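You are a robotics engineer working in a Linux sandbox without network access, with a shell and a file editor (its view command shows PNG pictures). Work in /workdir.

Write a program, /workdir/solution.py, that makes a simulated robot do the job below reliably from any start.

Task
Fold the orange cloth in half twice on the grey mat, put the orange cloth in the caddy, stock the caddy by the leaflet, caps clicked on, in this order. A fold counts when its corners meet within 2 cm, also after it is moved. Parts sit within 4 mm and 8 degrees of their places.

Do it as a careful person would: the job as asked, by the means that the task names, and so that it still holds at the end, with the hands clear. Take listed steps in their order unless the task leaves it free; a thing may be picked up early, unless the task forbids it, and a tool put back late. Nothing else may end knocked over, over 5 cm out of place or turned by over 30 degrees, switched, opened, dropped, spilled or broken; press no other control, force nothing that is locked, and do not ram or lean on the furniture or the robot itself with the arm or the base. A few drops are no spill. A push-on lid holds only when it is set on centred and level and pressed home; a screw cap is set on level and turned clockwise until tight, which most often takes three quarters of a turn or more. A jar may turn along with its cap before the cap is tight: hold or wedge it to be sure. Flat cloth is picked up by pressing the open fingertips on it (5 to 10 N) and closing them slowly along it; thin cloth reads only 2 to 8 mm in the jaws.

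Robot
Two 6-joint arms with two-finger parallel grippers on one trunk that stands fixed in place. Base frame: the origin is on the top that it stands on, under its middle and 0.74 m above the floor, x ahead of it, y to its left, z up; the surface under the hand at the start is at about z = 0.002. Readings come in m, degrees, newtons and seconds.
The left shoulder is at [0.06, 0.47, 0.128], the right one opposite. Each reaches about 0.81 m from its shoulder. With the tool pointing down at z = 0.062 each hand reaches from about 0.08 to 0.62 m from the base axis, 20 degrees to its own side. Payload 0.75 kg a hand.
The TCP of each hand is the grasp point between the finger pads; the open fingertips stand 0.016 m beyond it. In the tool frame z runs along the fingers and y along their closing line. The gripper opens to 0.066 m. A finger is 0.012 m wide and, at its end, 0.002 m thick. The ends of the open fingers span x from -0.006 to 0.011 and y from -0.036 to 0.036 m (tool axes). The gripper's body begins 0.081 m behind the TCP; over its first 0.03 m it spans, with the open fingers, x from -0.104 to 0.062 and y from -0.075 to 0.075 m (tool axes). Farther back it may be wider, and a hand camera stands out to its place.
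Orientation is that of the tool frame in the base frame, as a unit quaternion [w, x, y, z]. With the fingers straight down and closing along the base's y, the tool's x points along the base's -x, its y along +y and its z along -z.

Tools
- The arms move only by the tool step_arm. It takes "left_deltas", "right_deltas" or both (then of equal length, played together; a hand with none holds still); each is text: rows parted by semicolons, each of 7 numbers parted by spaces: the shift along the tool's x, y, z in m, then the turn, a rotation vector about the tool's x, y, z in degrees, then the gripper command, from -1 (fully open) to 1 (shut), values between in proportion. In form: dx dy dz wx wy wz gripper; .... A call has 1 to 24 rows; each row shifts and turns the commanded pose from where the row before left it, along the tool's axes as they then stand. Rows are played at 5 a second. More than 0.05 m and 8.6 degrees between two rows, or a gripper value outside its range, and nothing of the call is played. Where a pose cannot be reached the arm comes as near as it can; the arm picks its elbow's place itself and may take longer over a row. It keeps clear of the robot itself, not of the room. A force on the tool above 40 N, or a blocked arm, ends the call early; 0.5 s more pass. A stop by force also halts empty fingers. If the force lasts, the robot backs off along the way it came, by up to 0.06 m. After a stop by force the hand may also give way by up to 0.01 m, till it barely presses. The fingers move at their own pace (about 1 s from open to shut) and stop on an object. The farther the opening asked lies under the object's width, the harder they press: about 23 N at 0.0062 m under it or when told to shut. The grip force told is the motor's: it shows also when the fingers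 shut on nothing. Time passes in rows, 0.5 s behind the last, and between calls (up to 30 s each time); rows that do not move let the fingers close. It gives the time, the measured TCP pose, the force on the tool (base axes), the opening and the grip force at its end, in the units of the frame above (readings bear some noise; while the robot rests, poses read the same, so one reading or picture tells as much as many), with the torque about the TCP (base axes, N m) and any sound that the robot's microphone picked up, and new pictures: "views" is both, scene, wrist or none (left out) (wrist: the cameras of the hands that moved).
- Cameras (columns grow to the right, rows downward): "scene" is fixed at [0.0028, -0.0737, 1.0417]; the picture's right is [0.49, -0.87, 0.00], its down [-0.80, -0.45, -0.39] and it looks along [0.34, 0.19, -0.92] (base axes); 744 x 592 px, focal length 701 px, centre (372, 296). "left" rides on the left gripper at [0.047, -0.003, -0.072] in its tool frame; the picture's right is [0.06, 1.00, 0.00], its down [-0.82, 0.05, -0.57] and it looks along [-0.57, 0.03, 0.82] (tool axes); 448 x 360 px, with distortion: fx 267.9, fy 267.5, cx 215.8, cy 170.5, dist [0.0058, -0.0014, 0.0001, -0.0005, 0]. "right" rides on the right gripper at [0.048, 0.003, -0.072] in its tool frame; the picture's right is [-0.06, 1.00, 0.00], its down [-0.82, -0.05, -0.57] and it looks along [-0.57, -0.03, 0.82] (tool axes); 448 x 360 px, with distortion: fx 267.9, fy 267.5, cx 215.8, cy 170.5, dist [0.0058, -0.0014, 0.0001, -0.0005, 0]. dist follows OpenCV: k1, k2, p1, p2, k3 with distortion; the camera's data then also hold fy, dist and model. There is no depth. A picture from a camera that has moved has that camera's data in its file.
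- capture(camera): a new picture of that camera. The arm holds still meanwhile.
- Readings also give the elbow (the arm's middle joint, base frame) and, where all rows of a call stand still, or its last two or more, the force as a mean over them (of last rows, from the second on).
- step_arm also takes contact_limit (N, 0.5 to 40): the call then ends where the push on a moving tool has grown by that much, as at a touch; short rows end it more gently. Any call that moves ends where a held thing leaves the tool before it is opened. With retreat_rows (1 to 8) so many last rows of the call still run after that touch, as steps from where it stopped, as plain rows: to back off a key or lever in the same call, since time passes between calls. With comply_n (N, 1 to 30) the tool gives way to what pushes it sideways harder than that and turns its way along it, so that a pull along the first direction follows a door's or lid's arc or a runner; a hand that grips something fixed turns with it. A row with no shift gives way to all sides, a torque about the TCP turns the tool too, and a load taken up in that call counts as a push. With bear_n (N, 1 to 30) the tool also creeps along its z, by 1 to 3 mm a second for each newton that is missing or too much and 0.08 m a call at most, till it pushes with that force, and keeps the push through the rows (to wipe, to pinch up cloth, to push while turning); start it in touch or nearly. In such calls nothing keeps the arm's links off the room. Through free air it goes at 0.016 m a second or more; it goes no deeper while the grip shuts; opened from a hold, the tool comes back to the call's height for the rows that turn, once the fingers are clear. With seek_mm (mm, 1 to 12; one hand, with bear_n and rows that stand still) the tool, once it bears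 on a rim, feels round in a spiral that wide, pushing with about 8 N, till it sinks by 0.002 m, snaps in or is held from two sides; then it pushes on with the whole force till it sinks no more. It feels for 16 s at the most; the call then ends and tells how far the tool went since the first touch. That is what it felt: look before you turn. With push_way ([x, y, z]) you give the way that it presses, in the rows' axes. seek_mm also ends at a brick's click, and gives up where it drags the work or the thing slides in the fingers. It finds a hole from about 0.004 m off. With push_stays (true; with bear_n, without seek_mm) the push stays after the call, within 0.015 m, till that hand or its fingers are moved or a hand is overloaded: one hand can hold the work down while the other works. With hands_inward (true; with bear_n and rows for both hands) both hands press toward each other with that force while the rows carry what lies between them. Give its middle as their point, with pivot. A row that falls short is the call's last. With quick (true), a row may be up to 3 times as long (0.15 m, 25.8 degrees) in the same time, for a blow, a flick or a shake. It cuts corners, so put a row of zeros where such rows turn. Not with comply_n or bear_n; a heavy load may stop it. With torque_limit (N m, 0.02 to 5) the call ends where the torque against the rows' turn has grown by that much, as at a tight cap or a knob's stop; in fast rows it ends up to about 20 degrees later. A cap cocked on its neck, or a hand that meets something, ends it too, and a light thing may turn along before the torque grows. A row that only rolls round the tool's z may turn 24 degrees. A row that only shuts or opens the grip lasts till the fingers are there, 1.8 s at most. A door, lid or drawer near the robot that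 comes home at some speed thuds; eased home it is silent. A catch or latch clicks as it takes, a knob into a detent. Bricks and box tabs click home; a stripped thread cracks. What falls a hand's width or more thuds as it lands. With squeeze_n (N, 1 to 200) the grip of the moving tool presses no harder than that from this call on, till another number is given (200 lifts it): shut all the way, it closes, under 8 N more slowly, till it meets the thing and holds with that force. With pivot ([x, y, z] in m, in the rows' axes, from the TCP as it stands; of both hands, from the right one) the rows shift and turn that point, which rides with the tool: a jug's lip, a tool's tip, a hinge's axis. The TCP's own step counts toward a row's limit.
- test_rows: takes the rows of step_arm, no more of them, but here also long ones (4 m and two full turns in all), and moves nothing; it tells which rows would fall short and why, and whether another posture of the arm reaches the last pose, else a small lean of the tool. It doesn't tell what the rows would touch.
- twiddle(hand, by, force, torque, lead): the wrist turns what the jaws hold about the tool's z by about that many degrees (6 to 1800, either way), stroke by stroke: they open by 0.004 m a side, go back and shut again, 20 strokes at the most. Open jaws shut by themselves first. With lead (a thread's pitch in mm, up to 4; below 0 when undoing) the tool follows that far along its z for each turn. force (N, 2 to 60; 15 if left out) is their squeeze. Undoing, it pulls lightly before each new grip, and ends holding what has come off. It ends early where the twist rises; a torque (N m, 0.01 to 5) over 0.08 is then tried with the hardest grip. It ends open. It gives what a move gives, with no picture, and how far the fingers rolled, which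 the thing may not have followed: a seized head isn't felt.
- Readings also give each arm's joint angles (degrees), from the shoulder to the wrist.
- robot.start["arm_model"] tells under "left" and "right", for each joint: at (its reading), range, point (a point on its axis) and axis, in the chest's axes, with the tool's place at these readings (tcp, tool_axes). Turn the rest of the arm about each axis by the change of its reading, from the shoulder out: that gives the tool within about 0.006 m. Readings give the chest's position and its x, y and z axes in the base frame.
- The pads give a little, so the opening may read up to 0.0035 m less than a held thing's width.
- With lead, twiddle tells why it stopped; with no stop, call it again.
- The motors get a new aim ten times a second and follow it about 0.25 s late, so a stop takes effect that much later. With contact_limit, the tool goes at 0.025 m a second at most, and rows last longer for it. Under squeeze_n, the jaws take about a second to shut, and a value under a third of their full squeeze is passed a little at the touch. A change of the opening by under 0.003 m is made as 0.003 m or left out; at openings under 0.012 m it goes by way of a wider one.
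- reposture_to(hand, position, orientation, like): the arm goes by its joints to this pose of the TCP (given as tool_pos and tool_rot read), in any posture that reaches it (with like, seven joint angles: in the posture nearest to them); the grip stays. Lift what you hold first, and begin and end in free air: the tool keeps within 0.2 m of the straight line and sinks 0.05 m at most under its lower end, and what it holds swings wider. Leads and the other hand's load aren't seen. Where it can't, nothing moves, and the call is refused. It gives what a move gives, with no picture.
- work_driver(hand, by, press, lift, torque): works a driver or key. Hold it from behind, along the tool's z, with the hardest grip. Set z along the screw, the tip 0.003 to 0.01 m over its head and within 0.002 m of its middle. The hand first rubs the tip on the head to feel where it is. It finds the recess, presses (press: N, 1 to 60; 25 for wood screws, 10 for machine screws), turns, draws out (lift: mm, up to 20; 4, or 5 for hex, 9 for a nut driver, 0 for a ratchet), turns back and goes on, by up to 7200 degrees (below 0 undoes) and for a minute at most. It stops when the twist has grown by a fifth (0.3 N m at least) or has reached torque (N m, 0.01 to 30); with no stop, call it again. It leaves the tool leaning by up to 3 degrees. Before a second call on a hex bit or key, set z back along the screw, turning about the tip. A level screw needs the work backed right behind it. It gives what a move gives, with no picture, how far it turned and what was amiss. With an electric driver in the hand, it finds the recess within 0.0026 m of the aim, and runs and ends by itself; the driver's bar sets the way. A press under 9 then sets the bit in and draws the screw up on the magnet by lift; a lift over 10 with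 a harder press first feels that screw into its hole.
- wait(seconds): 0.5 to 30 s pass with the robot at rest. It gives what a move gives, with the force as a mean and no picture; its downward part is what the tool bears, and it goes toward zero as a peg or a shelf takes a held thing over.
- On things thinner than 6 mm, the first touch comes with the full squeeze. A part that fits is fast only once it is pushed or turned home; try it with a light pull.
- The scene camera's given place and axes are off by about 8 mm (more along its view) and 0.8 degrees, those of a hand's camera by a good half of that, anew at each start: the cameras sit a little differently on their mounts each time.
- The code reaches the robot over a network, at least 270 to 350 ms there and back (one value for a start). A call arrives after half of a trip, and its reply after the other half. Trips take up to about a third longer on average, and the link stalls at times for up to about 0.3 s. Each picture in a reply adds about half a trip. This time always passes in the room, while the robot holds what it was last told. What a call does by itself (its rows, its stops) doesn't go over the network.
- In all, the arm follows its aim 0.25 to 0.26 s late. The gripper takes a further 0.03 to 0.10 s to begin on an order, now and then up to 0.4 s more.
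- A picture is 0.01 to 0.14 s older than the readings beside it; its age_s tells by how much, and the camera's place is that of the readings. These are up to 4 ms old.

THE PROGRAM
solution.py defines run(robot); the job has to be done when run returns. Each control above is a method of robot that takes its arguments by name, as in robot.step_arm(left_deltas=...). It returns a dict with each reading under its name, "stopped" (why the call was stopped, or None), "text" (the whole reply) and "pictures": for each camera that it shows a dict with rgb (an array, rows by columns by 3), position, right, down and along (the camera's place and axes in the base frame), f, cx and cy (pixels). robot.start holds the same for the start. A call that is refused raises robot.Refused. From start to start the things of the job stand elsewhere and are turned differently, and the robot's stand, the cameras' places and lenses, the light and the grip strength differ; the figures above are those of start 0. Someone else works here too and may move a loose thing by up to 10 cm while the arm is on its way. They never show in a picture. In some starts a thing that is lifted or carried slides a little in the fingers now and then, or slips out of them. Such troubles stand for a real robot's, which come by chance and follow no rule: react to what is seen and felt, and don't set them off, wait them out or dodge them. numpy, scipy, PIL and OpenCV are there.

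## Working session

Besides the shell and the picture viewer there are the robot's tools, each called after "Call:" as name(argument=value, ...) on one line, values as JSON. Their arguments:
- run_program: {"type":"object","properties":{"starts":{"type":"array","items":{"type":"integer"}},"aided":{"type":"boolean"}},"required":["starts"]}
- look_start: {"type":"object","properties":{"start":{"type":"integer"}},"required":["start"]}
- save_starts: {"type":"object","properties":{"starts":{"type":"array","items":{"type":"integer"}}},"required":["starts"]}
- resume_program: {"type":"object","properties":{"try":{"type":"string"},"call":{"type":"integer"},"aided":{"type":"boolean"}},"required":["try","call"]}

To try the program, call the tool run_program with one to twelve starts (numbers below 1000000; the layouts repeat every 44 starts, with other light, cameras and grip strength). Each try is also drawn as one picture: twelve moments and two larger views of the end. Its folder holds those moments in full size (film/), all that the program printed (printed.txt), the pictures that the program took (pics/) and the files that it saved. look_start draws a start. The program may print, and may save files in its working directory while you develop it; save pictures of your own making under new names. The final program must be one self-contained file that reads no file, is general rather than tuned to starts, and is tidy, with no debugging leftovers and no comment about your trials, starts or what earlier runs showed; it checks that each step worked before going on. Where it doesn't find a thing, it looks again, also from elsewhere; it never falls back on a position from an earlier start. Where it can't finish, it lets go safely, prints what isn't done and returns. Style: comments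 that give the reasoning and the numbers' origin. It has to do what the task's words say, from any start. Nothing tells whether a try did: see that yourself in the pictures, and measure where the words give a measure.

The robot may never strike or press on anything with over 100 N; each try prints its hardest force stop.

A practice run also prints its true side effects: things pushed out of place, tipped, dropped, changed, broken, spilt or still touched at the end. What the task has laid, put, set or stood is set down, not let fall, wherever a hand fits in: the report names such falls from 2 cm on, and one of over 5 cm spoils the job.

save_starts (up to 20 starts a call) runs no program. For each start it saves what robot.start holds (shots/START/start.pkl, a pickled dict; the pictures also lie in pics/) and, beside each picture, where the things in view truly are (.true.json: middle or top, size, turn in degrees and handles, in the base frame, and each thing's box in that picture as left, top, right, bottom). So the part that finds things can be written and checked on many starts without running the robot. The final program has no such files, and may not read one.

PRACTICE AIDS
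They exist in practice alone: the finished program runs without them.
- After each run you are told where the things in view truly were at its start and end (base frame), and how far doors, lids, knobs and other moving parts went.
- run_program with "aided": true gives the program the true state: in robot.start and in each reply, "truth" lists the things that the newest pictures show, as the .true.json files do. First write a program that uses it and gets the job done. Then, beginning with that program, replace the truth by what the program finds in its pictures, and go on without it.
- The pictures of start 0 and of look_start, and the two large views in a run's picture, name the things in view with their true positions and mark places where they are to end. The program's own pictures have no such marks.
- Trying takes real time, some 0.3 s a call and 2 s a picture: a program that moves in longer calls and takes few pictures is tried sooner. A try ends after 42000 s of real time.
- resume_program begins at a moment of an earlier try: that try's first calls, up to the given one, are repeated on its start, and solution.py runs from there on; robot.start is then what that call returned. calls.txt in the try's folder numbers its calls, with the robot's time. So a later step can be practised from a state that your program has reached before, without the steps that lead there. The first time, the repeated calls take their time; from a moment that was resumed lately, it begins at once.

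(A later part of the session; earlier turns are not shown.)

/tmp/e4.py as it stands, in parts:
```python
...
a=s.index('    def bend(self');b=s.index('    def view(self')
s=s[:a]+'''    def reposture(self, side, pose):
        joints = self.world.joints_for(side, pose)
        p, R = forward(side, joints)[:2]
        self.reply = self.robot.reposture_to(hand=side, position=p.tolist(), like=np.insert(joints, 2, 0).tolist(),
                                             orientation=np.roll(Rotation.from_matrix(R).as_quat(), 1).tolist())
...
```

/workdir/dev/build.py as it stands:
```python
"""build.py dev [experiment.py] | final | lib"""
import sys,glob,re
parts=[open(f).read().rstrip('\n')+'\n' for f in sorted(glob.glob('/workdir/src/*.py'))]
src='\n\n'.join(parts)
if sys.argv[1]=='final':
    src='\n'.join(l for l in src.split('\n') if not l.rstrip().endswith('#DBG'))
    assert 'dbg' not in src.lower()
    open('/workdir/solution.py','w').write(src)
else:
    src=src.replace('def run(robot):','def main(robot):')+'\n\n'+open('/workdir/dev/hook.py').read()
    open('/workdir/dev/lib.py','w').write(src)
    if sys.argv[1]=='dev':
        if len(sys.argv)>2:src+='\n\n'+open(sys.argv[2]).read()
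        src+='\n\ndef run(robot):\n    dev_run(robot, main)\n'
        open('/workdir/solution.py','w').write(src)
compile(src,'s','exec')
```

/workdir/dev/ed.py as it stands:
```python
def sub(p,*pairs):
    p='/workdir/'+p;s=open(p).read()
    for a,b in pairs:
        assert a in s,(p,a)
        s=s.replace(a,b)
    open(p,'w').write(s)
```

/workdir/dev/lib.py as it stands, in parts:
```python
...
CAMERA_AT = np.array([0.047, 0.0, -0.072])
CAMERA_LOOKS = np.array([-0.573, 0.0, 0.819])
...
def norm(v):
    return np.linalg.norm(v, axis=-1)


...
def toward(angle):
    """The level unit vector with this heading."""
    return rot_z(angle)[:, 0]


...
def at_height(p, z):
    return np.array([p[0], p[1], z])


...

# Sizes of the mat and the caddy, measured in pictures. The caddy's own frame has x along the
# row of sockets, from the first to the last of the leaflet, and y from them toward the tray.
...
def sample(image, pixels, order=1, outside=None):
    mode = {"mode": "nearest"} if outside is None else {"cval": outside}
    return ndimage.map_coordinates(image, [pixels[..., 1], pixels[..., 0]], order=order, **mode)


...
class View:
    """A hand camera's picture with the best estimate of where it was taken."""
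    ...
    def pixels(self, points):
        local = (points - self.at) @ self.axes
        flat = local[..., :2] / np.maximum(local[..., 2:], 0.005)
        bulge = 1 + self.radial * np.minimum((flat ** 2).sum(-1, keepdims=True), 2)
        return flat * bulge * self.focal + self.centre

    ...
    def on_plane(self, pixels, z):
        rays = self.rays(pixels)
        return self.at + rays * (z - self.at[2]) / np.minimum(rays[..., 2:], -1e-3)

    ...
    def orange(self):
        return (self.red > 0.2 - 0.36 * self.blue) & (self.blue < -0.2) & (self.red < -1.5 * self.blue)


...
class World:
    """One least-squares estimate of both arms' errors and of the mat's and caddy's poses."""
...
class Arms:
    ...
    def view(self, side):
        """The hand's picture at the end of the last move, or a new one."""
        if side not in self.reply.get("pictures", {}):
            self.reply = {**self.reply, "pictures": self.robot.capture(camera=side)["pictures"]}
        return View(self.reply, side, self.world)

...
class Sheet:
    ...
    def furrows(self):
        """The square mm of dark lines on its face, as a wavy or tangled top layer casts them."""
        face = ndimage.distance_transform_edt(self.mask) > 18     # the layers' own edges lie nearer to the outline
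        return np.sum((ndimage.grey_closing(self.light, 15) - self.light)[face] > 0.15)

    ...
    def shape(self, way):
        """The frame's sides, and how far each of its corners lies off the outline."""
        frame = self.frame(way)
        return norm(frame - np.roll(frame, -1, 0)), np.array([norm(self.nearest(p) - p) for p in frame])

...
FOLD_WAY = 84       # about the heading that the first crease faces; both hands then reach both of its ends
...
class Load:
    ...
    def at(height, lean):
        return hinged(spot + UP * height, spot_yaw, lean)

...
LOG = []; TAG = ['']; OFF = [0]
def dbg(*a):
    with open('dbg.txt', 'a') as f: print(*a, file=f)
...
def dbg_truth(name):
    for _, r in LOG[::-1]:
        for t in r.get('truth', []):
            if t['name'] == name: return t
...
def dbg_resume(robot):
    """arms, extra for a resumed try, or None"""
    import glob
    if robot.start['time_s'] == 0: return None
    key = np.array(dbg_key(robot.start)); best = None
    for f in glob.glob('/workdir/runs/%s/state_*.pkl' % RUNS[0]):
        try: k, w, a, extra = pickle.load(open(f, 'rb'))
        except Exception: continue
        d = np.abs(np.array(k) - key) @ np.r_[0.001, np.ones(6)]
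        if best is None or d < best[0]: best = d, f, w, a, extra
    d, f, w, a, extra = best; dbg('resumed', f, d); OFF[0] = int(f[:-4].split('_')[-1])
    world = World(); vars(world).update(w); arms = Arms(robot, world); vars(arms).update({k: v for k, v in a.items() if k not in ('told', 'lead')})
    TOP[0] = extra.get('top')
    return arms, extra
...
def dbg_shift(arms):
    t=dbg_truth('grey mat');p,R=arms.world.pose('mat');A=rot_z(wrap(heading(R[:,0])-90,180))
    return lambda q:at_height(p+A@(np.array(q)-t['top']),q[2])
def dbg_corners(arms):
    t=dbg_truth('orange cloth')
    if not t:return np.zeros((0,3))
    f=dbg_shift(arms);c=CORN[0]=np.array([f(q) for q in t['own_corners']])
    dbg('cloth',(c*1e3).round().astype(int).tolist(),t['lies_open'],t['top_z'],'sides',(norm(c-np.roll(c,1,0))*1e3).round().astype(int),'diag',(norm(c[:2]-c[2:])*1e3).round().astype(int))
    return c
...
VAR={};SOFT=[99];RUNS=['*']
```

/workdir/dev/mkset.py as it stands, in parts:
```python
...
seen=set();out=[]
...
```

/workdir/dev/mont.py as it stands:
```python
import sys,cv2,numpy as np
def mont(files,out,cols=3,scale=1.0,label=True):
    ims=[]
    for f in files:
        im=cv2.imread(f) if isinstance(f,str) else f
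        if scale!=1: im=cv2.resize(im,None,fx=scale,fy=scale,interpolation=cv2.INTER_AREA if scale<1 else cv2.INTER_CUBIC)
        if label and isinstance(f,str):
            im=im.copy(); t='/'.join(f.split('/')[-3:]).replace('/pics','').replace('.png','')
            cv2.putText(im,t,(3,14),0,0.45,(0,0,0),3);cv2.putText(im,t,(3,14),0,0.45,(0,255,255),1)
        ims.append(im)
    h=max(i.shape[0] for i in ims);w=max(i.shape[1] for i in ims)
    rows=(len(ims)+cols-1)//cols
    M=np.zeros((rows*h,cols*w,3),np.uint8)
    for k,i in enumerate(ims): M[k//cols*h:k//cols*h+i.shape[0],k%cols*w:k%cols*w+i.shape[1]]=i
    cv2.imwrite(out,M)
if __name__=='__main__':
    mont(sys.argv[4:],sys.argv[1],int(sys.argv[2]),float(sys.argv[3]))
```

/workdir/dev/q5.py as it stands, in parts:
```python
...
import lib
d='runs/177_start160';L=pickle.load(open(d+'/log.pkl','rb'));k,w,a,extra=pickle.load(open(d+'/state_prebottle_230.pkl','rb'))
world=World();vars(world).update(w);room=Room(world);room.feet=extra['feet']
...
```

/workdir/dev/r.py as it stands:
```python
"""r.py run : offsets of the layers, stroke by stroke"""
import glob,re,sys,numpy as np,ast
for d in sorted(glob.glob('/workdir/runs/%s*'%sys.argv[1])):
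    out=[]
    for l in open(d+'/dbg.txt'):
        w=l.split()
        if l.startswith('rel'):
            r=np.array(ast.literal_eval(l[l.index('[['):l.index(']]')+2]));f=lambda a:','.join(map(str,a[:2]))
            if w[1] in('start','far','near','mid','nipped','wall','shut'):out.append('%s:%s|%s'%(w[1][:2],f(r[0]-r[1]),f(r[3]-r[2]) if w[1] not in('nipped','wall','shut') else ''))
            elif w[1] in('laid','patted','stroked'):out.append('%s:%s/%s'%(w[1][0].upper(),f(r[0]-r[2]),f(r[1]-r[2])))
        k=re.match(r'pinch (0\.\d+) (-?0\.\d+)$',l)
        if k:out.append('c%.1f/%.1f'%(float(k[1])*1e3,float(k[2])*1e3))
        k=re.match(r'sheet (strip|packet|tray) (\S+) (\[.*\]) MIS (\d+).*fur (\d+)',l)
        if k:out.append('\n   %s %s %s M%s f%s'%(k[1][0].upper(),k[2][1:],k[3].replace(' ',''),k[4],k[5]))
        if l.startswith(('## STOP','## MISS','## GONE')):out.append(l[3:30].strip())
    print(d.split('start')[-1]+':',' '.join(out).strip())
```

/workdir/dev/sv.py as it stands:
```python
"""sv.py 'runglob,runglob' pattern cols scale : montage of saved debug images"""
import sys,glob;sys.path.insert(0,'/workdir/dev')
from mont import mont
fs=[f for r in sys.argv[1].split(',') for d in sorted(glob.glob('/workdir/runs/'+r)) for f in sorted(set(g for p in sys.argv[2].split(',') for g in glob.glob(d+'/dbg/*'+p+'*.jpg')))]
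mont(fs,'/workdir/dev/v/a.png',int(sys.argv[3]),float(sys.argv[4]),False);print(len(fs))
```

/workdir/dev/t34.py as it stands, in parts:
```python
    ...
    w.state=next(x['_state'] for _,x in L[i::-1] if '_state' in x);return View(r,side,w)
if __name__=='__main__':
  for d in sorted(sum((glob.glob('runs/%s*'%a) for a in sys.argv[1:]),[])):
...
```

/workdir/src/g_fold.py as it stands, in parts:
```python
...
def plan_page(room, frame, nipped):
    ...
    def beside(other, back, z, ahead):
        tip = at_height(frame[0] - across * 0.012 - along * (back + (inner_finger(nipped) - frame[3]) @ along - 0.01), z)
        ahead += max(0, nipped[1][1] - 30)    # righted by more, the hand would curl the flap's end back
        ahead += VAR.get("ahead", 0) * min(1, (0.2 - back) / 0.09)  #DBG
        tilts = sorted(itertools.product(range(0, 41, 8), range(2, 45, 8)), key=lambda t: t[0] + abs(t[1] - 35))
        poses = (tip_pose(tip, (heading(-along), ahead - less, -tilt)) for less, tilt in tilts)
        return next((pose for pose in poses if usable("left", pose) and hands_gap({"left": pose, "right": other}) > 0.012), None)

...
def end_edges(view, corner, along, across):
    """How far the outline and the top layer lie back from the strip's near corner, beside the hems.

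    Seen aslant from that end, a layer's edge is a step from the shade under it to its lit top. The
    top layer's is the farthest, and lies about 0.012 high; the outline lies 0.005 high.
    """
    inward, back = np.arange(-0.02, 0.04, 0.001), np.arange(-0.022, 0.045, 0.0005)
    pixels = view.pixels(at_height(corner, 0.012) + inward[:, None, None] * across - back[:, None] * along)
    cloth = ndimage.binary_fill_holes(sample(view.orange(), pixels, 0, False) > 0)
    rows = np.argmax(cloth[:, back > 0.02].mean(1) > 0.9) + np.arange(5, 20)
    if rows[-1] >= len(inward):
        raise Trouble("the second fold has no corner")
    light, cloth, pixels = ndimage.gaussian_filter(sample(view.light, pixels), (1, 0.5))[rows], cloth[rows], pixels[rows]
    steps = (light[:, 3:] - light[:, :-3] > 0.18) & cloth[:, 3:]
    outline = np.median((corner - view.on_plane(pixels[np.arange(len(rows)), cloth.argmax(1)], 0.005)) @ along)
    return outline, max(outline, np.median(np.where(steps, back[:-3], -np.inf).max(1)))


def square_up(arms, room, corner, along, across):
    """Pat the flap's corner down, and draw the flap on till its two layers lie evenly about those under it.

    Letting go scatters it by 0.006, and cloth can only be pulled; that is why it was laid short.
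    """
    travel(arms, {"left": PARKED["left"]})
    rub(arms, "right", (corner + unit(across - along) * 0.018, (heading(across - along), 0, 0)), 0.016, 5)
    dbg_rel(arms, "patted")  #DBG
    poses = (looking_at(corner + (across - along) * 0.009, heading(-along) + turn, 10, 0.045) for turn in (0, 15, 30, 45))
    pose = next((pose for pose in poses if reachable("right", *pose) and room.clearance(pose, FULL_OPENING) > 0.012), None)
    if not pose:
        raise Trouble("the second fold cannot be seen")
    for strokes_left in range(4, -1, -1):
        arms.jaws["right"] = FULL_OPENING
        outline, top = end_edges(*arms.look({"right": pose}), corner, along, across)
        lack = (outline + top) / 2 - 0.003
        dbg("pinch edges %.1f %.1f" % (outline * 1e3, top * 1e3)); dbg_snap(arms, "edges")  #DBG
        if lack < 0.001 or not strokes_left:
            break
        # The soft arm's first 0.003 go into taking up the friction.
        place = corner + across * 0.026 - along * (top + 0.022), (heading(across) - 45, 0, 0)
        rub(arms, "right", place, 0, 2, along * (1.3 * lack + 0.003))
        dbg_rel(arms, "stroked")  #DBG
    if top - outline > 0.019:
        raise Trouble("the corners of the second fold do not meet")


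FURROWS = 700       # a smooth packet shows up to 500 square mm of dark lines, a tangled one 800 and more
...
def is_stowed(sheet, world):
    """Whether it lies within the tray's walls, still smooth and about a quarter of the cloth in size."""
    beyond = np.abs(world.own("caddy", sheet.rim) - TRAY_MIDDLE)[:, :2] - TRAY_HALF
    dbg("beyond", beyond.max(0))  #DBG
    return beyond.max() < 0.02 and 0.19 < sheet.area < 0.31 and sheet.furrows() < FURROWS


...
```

Call:
resume_program(try="177_start146", call=112, aided=true)

```text
start 146: the program ran to its end; ended at 476 s after 83 calls; force stops 0; side effects: none; picture: runs/183_start146/film.png
truly, at the start (base frame, m): orange cloth middle [0.43, -0.206, 0.019], its own corners [[0.321, -0.177, 0.003], [0.379, -0.245, 0.003], [0.508, -0.305, 0.003], [0.496, -0.087, 0.004]], 39% lying open; grey mat top [0.375, -0.145, 0.002], turned -90.0 degrees; caddy top [0.391, 0.095, 0.006], turned 175.0 degrees; white spray bottle middle [0.225, 0.374, 0.048], turned 158.0 degrees; red air blower middle [0.207, 0.256, 0.059], turned -168.0 degrees; yellow swab tube middle [0.145, 0.233, 0.039], turned -52.0 degrees; green putty pot middle [0.122, 0.07, 0.022], turned -161.0 degrees; blue bottle cap middle [0.506, 0.376, 0.015], turned -136.0 degrees; black tube cap middle [0.437, 0.395, 0.009], turned -132.0 degrees; green pot lid middle [0.277, 0.302, 0.008], turned -104.0 degrees; leaflet middle [0.644, 0.285, 0.133], turned -90.0 degrees; teal cleaning caddy middle [0.394, 0.126, 0.018], turned 175.0 degrees
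truly, at the end (base frame, m): orange cloth middle [0.274, -0.137, 0.007], its own corners [[0.202, -0.196, 0.006], [0.204, -0.198, 0.012], [0.204, -0.198, 0.014], [0.207, -0.194, 0.003]], 26% lying open; grey mat top [0.375, -0.145, 0.002], turned -90.0 degrees; caddy top [0.391, 0.095, 0.006], turned 175.0 degrees; white spray bottle middle [0.225, 0.374, 0.048], turned 158.0 degrees; red air blower middle [0.207, 0.256, 0.059], turned -168.0 degrees; yellow swab tube middle [0.145, 0.233, 0.039], turned -52.0 degrees; green putty pot middle [0.122, 0.07, 0.022], turned -161.0 degrees; blue bottle cap middle [0.506, 0.376, 0.015], turned -136.0 degrees; black tube cap middle [0.437, 0.395, 0.009], turned -132.0 degrees; green pot lid middle [0.277, 0.302, 0.008], turned -104.0 degrees; teal cleaning caddy middle [0.394, 0.126, 0.018], turned 175.0 degrees; yellow data lead middle [0.33, -0.453, 0.002]; red data lead middle [0.233, -0.453, 0.002]; leaflet middle [0.644, 0.285, 0.133], turned -90.0 degrees; blue data lead middle [0.427, -0.453, 0.002]
```

```bash
cd /workdir; python dev/r.py 18[23] | cut -c1-250; grep -h theta runs/18[23]*/dbg.txt; python dev/sv.py '18[23]*' T_mnipped,T_mwall,T_mlow,S_leg,T_mo40,S_packet 7 .33
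```

```text
146: S .534 [142,286,146,281][1,4,7,0] M12 f0 st:7,-4|3,-6 ni:6,-3| wa:2,-2| c2.2/2.4 sh:2,-1| L:6,10/4,10 P:6,11/6,11 S:4,-1/4,-2 S:3,-4/3,-4 
   P .263 [142,136,147,144][3,1,5,5] M11 f125
146: S .534 [142,286,146,281][0,4,7,1] M12 f0 st:6,-4|4,-6 ni:5,-3| wa:3,-2| c2.4/2.4 sh:1,1| L:5,8/6,10 P:5,12/6,13 S:3,2/5,1 S:4,-2/4,-2 
   P .265 [142,142,144,141][1,1,5,3] M12 f120
theta [-14, 40, -5] 22/-32 15/-33 7/-34 3/-34 2/-34 2/-26 R 39/-3
theta [-14, 40, -5] 27/-31 31/-30 37/-28 8/-42 16/-33 8/-26 R 39/-3
14
```

View /workdir/dev/v/a.png

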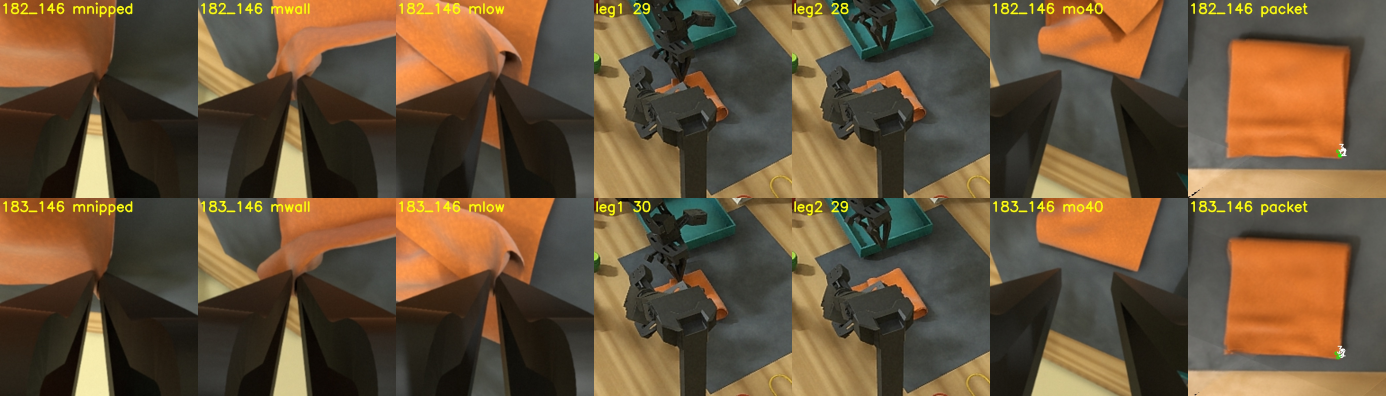

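```bash
cd /workdir; cat > dev/q7.py <<'E'
import glob,re,ast
rows=[]
for f in sorted(glob.glob('runs/1[67]*/dbg.txt')):
    th=None;on=0
    for l in open(f):
        if l.startswith('rel start'):on=1
        if on and l.startswith('theta ['):th=l;on=0
        k=re.match(r'sheet packet (\S+) .* MIS (\d+).*fur (\d+)',l)
        if k and th and float(k[1])<.35:
            st=ast.literal_eval(th[6:th.index(']')+1]);e=[int(x.split('/')[0]) for x in th[th.index(']')+1:].split(' R')[0].split()]
            rows.append((st[1]-min(e),st[1],f[5:8]+'_'+f.split('start')[1][:-8],int(k[2]),int(k[3])));th=None
import itertools
for g,r in itertools.groupby(sorted(rows),lambda r:r[0]//5*5):print(g,' '.join('%s:%d/f%d'%(x[2],x[3],x[4]) for x in r))
E
python dev/q7.py
```

```text
20 176_138:12/f0
25 170_105:69/f925 170_70:43/f0 170_94:68/f1372 171_105:15/f0 171_110:43/f0 171_94:5/f73 176_133:13/f3 176_140:11/f0 177_147:14/f49 164_28:24/f226 169_72:34/f674 169_94:9/f0 171_113:30/f0 176_135:15/f0 176_136:15/f0 176_144:14/f0 177_145:18/f608 177_151:17/f42 177_157:11/f0
30 166_31:13/f0 170_31:10/f143 171_112:24/f0 171_72:11/f0 176_134:10/f35 176_137:16/f0 176_141:15/f0 177_160:9/f0 177_163:7/f0 171_114:11/f4
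35 169_73:15/f0 176_142:9/f0 170_64:23/f442 170_108:16/f0 176_139:14/f0 177_148:12/f0 177_150:14/f0 177_152:29/f0 177_159:19/f0 177_162:11/f0 169_64:23/f0 169_58:36/f200 177_146:42/f1375 177_146:54/f1542 177_146:17/f257 170_27:22/f39 170_58:26/f280
40 171_111:10/f0 165_27:138/f1761
45 176_132:12/f857
```

```bash
cd /workdir; python - <<'E'
import sys;sys.path.insert(0,'dev')
from ed import sub
sub('src/g_fold.py',('''        ahead += VAR.get("ahead", 0) * min(1, (0.2 - back) / 0.09)  #DBG
''',''),('nipped[1][1] - 30)','nipped[1][1] - 20)'),('key=lambda t: t[0] + abs(t[1] - 35)','key=lambda t: 2 * t[0] + abs(t[1] - 35)'),
('''    return beyond.max() < 0.02 and 0.19 < sheet.area < 0.31 and sheet.furrows() < FURROWS''',
'''    notch = sheet.shape(FOLD_WAY)[1][1]
    return beyond.max() < 0.02 and 0.19 < sheet.area < 0.31 and notch < 0.016 and sheet.furrows() < FURROWS'''),
("still smooth and about a quarter","still smooth, square and about a quarter"))
E
grep -h "pinch edges" runs/177_start15[12]/dbg.txt | cut -c13- | paste -sd'|'; python dev/sv.py '177*15[12]' T_edges 6 .38
```

```text
0.9 15.5|0.6 14.0|-7.6 13.0|-0.3 23.0|-0.8 19.5|-0.8 16.0|-0.8 17.0|-0.3 16.0|2.8 2.8
9
```

View /workdir/dev/v/a.png

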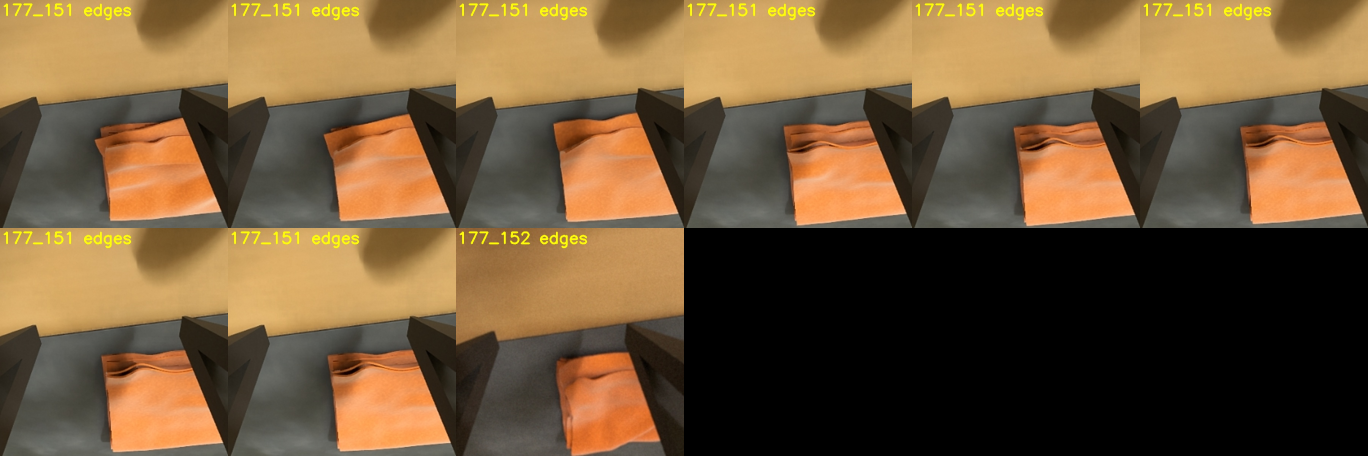

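```bash
cd /workdir; grep -l "end_edges" dev/*.py | head; grep -c "pinch edges" runs/1[4-8]*/dbg.txt | awk -F: '{s+=$2; if($2>0)n++} END{print s,n}'; grep -n -A8 "^def looking_at" src/*.py | cut -d- -f3-; ls dev/*.pkl
```

```text
dev/final_176.py
dev/k3.py
dev/lib.py
dev/x60.py
262 73
src/a_kin.py:170:def looking_at(target, yaw, lean, height):
    """The TCP pose at this height whose camera has the target in the middle of its picture."""
    R = tool_rot(yaw, lean)
    ray, offset = R @ CAMERA_LOOKS, R @ CAMERA_AT
    return target - ray * (height + offset[2] - target[2]) / -ray[2] - offset, R
dev/results.pkl
dev/sheets19.pkl
```

```bash
cd /workdir; cat > dev/q8.py <<'E'
import sys,glob,pickle,re;sys.path.insert(0,'dev')
from lib import *
import lib
out=[]
for d in sorted(glob.glob('runs/1[4-8]*')):
    if not glob.glob(d+'/log.pkl') or not glob.glob(d+'/dbg.txt') or 'pinch edges' not in open(d+'/dbg.txt').read():continue
    L=pickle.load(open(d+'/log.pkl','rb'));st=glob.glob(d+'/state_*')
    if 'truth' not in L[0][1] or not st:continue
    w=pickle.load(open(st[0],'rb'))[1];world=World();vars(world).update(w);n=0
    for l in open(d+'/dbg.txt'):
        m=re.match(r' *(\d+) +\d+ r n',l)
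        if m:k=int(m[1])
        if l.startswith('rel start'):n=0
        if l.startswith('pinch edges'):
            r=dict(L[k][1]);P=r.get('pictures',{}).get('right')
            if not P:continue
            r['pictures']={'right':{**P,'rgb':cv2.imdecode(P['png'],1)}};world.state=r['_state'];v=View(r,'right',world)
            lib.LOG[:]=L[:k+1]
            class A:pass
            A.world=world;f=dbg_shift(A);c=np.array([f(q) for q in dbg_truth('orange cloth')['own_corners']]);c=c[np.argsort(c[:,2])]
            r['pictures']={'right':P};r.pop('truth',0)
            out.append(dict(run=d[5:].replace('start',''),n=n,r=r,w=dict(vars(world)),c=c,old=tuple(map(float,l.split()[2:4]))));n+=1
pickle.dump(out,open('dev/edges.pkl','wb'));print(len(out))
E
python dev/build.py lib; python dev/q8.py; cat > dev/q9.py <<'E'
import sys,glob,pickle,re;sys.path.insert(0,'dev')
from lib import *
def load():
    for e in pickle.load(open('dev/edges.pkl','rb')):
        world=World();vars(world).update(e['w']);r=e['r'];P=r['pictures']['right'];r['pictures']={'right':{**P,'rgb':cv2.imdecode(P['png'],1)}};v=View(r,'right',world)
        along=toward(174);across=toward(84);ray=v.tool[1]@CAMERA_LOOKS;at=v.tool[0]+v.tool[1]@CAMERA_AT;corner=at-ray*at[2]/ray[2]-(across-along)*.009
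        yield e,v,corner,along,across
def patch(e,v,corner,along,across,txt='',marks=()):
    inward,back=np.arange(-.018,.045,.0005),np.arange(-.022,.045,.0005)
    px=v.pixels(at_height(corner,.012)+inward[None,:,None]*across-back[:,None,None]*along).astype(np.float32)
    im=cv2.remap(np.ascontiguousarray(v.rgb[...,::-1]),px[...,0],px[...,1],cv2.INTER_CUBIC)
    for p,col in zip(e['c'][2:],((255,0,0),(0,255,0))):
        q=v.on_plane(v.pixels(p),.012)-corner;cv2.circle(im,(int((q@across+.018)*2e3),int((-q@along+.022)*2e3)),2,col,-1)
    for m in marks:cv2.line(im,(0,int((m+.022)*2e3)),(12,int((m+.022)*2e3)),(0,255,255))
    cv2.putText(im,e['run']+txt,(2,130),0,.38,(255,255,255),1);return im
def sheet(ims,c=11):
    ims=ims+[ims[0]*0]*(-len(ims)%c);cv2.imwrite('dev/v/a.png',np.vstack([np.hstack(ims[i:i+c]) for i in range(0,len(ims),c)]))
if __name__=='__main__':
    ims=[];seen=set()
    for e,v,corner,along,across in load():
        t=(corner-e['c'][2:])@along*1e3;err=e['old'][1]-max(t.max(),e['old'][0])
        if (e['n']==0 and int(e['run'][:3])>=169 or abs(err)>9) and (e['run'],e['n']>0) not in seen:seen.add((e['run'],e['n']>0));ims.append((err,patch(e,v,corner,along,across,' %d'%err,np.array(e['old'])*1e-3)))
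    print(len(ims));sheet([i for _,i in sorted(ims,key=lambda x:x[0])])
E
python dev/q9.py
```

```text
221
55
```

View /workdir/dev/v/a.png

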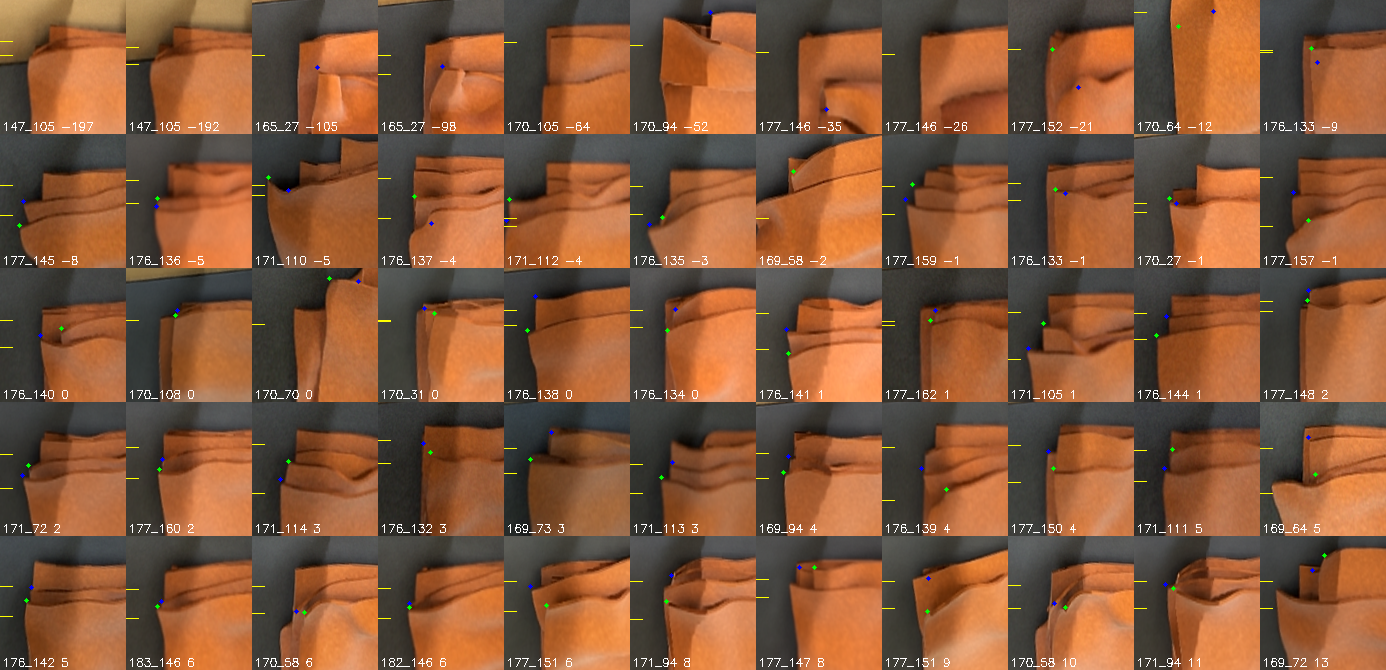

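```bash
cd /workdir; cat > dev/q10.py <<'E'
import sys;sys.path.insert(0,'dev')
from q9 import *
D=[]
inward, back = np.arange(-0.02, 0.06, 0.001), np.arange(-0.022, 0.045, 0.0005)
for e,v,corner,along,across in load():
    c=e['c'];M=norm(c[:,None]-c).max()
    if M>.036:continue
    pixels = v.pixels(at_height(corner, 0.012) + inward[:, None, None] * across - back[:, None] * along)
    cloth = ndimage.binary_fill_holes(sample(v.orange(), pixels, 0, False) > 0);r0=np.argmax(cloth[:, back > 0.02].mean(1) > 0.9)
    light=sample(v.light,pixels);ol=(corner - v.on_plane(pixels[np.arange(len(inward)), cloth.argmax(1)], 0.005)) @ along
    D.append((e['run'],np.ptp(c@along)*1e3,r0,light,cloth,ol,M*1e3))
res=[]
for a,b in((5,20),(3,12),(3,20),(3,28),(5,35),(3,40)):
  for n,th in((3,.18),(3,.14),(4,.18),(5,.2),(5,.16),(3,.11)):
    for pc in(20,35,50,65):
      for only in(0,1):
        err=[]
        for run,t,r0,light,cloth,ol,M in D:
            rows=r0+np.arange(a,b);l=ndimage.gaussian_filter(light,(1,.5))[rows];st=(l[:,n:]-l[:,:-n]>th)&cloth[rows][:,n:]
            o=np.median(ol[rows]);tops=np.maximum(np.where(st,back[:-n],-1).max(1),o)
            if only and np.mean(tops>o+.004)>.3:tops=tops[tops>o+.004]
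            err.append((np.percentile(tops,pc)-o)*1e3-t)
        err=np.array(err);res.append((err.std(),(a,b),(n,th),pc,only,np.median(err).round(1),np.sort(err-np.median(err))[[0,1,2,3,-4,-3,-2,-1]].round().tolist()))
print(len(D));[print('%.2f'%r[0],*r[1:]) for r in sorted(res)[:8]+[r for r in res if r[1:5]==((5,20),(3,.18),50,0)]]
E
python dev/q10.py
```

```text
198
4.74 (3, 40) (5, 0.16) 20 1 -3.0 [-16.0, -16.0, -16.0, -16.0, 9.0, 9.0, 9.0, 10.0]
4.74 (3, 40) (3, 0.11) 20 1 -2.9 [-16.0, -16.0, -16.0, -15.0, 9.0, 9.0, 9.0, 10.0]
4.78 (5, 35) (3, 0.11) 20 1 -2.7 [-17.0, -16.0, -16.0, -15.0, 9.0, 10.0, 11.0, 11.0]
4.78 (5, 35) (5, 0.16) 20 1 -2.8 [-17.0, -16.0, -16.0, -16.0, 9.0, 10.0, 11.0, 11.0]
4.79 (3, 40) (3, 0.11) 35 1 -2.2 [-16.0, -16.0, -16.0, -16.0, 9.0, 10.0, 10.0, 11.0]
4.81 (5, 35) (3, 0.14) 20 1 -2.8 [-17.0, -16.0, -16.0, -15.0, 9.0, 10.0, 11.0, 11.0]
4.83 (3, 40) (3, 0.14) 20 1 -2.9 [-16.0, -16.0, -16.0, -16.0, 9.0, 9.0, 9.0, 10.0]
4.83 (5, 35) (3, 0.11) 35 1 -2.0 [-17.0, -16.0, -16.0, -16.0, 10.0, 10.0, 11.0, 12.0]
5.73 (5, 20) (3, 0.18) 50 0 -0.8 [-25.0, -18.0, -17.0, -16.0, 13.0, 13.0, 15.0, 15.0]
```

```bash
cd /workdir; python - <<'E'
src=open('dev/q10.py').read().split('res=[]')[0].replace("D.append((e['run'],","D.append(((e['run'],e['n'],e['old']),");exec(src)
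for i,(run,t,r0,light,cloth,ol,M) in enumerate(D):
    rows=r0+np.arange(3,38);n=5;l=ndimage.gaussian_filter(light,(1,.5))[rows];st=(l[:,n:]-l[:,:-n]>.16)&cloth[rows][:,n:]
    o=np.median(ol[rows[:17]]);tops=np.maximum(np.where(st,back[:-n],-1).max(1),o)
    if np.mean(tops>o+.004)>.3:tops=tops[tops>o+.004]
    m=(np.percentile(tops,25)-o)*1e3;old=run[2][1]-run[2][0]
    if (i==len(D)-1 or D[i+1][0][1]==0):print('%s o%d n%d t%d M%d'%(run[0],old,m,t,M),end=' | ')
E
```

```text
147_100 o7 n5 t13 M15 | 147_101 o8 n7 t9 M13 | 147_102 o4 n4 t5 M10 | 147_105 o7 n5 t9 M16 | 147_143 o5 n4 t3 M13 | 148_90 o7 n6 t5 M15 | 148_97 o10 n7 t7 M15 | 148_98 o0 n0 t2 M11 | 152_97 o12 n8 t10 M16 | 157_108 o7 n7 t8 M17 | 157_58 o4 n4 t14 M17 | 157_67 o6 n6 t6 M14 | 164_28 o12 n8 t21 M24 | 166_31 o5 n6 t8 M13 | 169_64 o7 n5 t8 M23 | 169_72 o5 n5 t20 M34 | 169_73 o7 n7 t8 M15 | 169_94 o0 n0 t2 M9 | 170_108 o0 n0 t10 M16 | 170_27 o4 n4 t18 M22 | 170_31 o0 n0 t6 M10 | 170_58 o8 n4 t24 M26 | 170_64 o0 n0 t17 M23 | 171_105 o9 n10 t9 M15 | 171_112 o0 n0 t12 M24 | 171_113 o5 n5 t24 M30 | 171_114 o8 n8 t7 M11 | 171_72 o3 n0 t3 M11 | 171_94 o9 n7 t1 M5 | 176_132 o11 n11 t10 M12 | 176_133 o0 n0 t11 M13 | 176_134 o8 n5 t9 M10 | 176_135 o2 n0 t7 M15 | 176_136 o4 n6 t10 M15 | 176_137 o9 n5 t13 M16 | 176_138 o7 n4 t9 M12 | 176_139 o6 n9 t13 M14 | 176_140 o1 n0 t2 M11 | 176_141 o7 n5 t6 M15 | 176_142 o6 n4 t7 M9 | 176_144 o6 n4 t6 M14 | 177_145 o6 n6 t10 M18 | 177_146 o5 n4 t12 M17 | 177_147 o7 n6 t8 M14 | 177_148 o4 n4 t10 M12 | 177_150 o11 n11 t12 M14 | 177_151 o20 n8 t12 M20 | 177_151 o16 n8 t2 M17 | 177_152 o0 n17 t25 M29 | 177_157 o10 n7 t9 M11 | 177_159 o0 n0 t3 M19 | 177_160 o6 n5 t4 M9 | 177_162 o0 n0 t4 M11 | 182_146 o4 n4 t4 M11 | 183_146 o5 n5 t4 M12 | 
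```

```bash
cd /workdir; python - <<'E'
import sys;sys.path.insert(0,'dev')
from ed import sub
sub('src/g_fold.py',('np.arange(-0.02, 0.04, 0.001), np.arange(-0.022','np.arange(-0.02, 0.058, 0.001), np.arange(-0.022'),
('np.arange(5, 20)','np.arange(3, 38)'),
('''    steps = (light[:, 3:] - light[:, :-3] > 0.18) & cloth[:, 3:]
    outline = np.median((corner - view.on_plane(pixels[np.arange(len(rows)), cloth.argmax(1)], 0.005)) @ along)
    return outline, max(outline, np.median(np.where(steps, back[:-3], -np.inf).max(1)))
''','''    steps = (light[:, 5:] - light[:, :-5] > 0.16) & cloth[:, 5:]
    outline = np.median((corner - view.on_plane(pixels[np.arange(17), cloth[:17].argmax(1)], 0.005)) @ along)
    tops = np.where(steps, back[:-5], -np.inf).max(1)
    tops = tops[tops > outline + 0.004]
    # Where the hem arches up it seems to lie farther back, so its nearer stretches count.
    return outline, np.percentile(tops, 25) if len(tops) > 0.3 * len(rows) else outline
'''),('(outline + top) / 2 - 0.003','(outline + top) / 2 - 0.002'),('top - outline > 0.019','top - outline > 0.016'))
E
python dev/build.py dev; python - <<'E'
import sys;sys.path.insert(0,'dev')
from q9 import *
d=[]
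for e,v,corner,along,across in load():
    c=e['c']
    if norm(c[:,None]-c).max()>.036:continue
    o,t=end_edges(v,corner,along,across);tr=((c[:2].mean(0)-c[2:].mean(0))@along)*1e3;d.append(((o+t)*500-2-tr,sum(e['old'])/2-3-tr))
d=np.array(d);print(np.median(d,0),d.std(0))
E
grep -c LOST runs/177*/dbg.txt | tr '\n' ' '
```

```text
[-4.4702 -1.5761] [5.724 5.578]
runs/177_start145/dbg.txt:1 runs/177_start146/dbg.txt:1 runs/177_start147/dbg.txt:0 runs/177_start148/dbg.txt:0 runs/177_start150/dbg.txt:0 runs/177_start151/dbg.txt:0 runs/177_start152/dbg.txt:0 runs/177_start157/dbg.txt:0 runs/177_start159/dbg.txt:1 runs/177_start160/dbg.txt:6 runs/177_start162/dbg.txt:0 runs/177_start163/dbg.txt:0 
```

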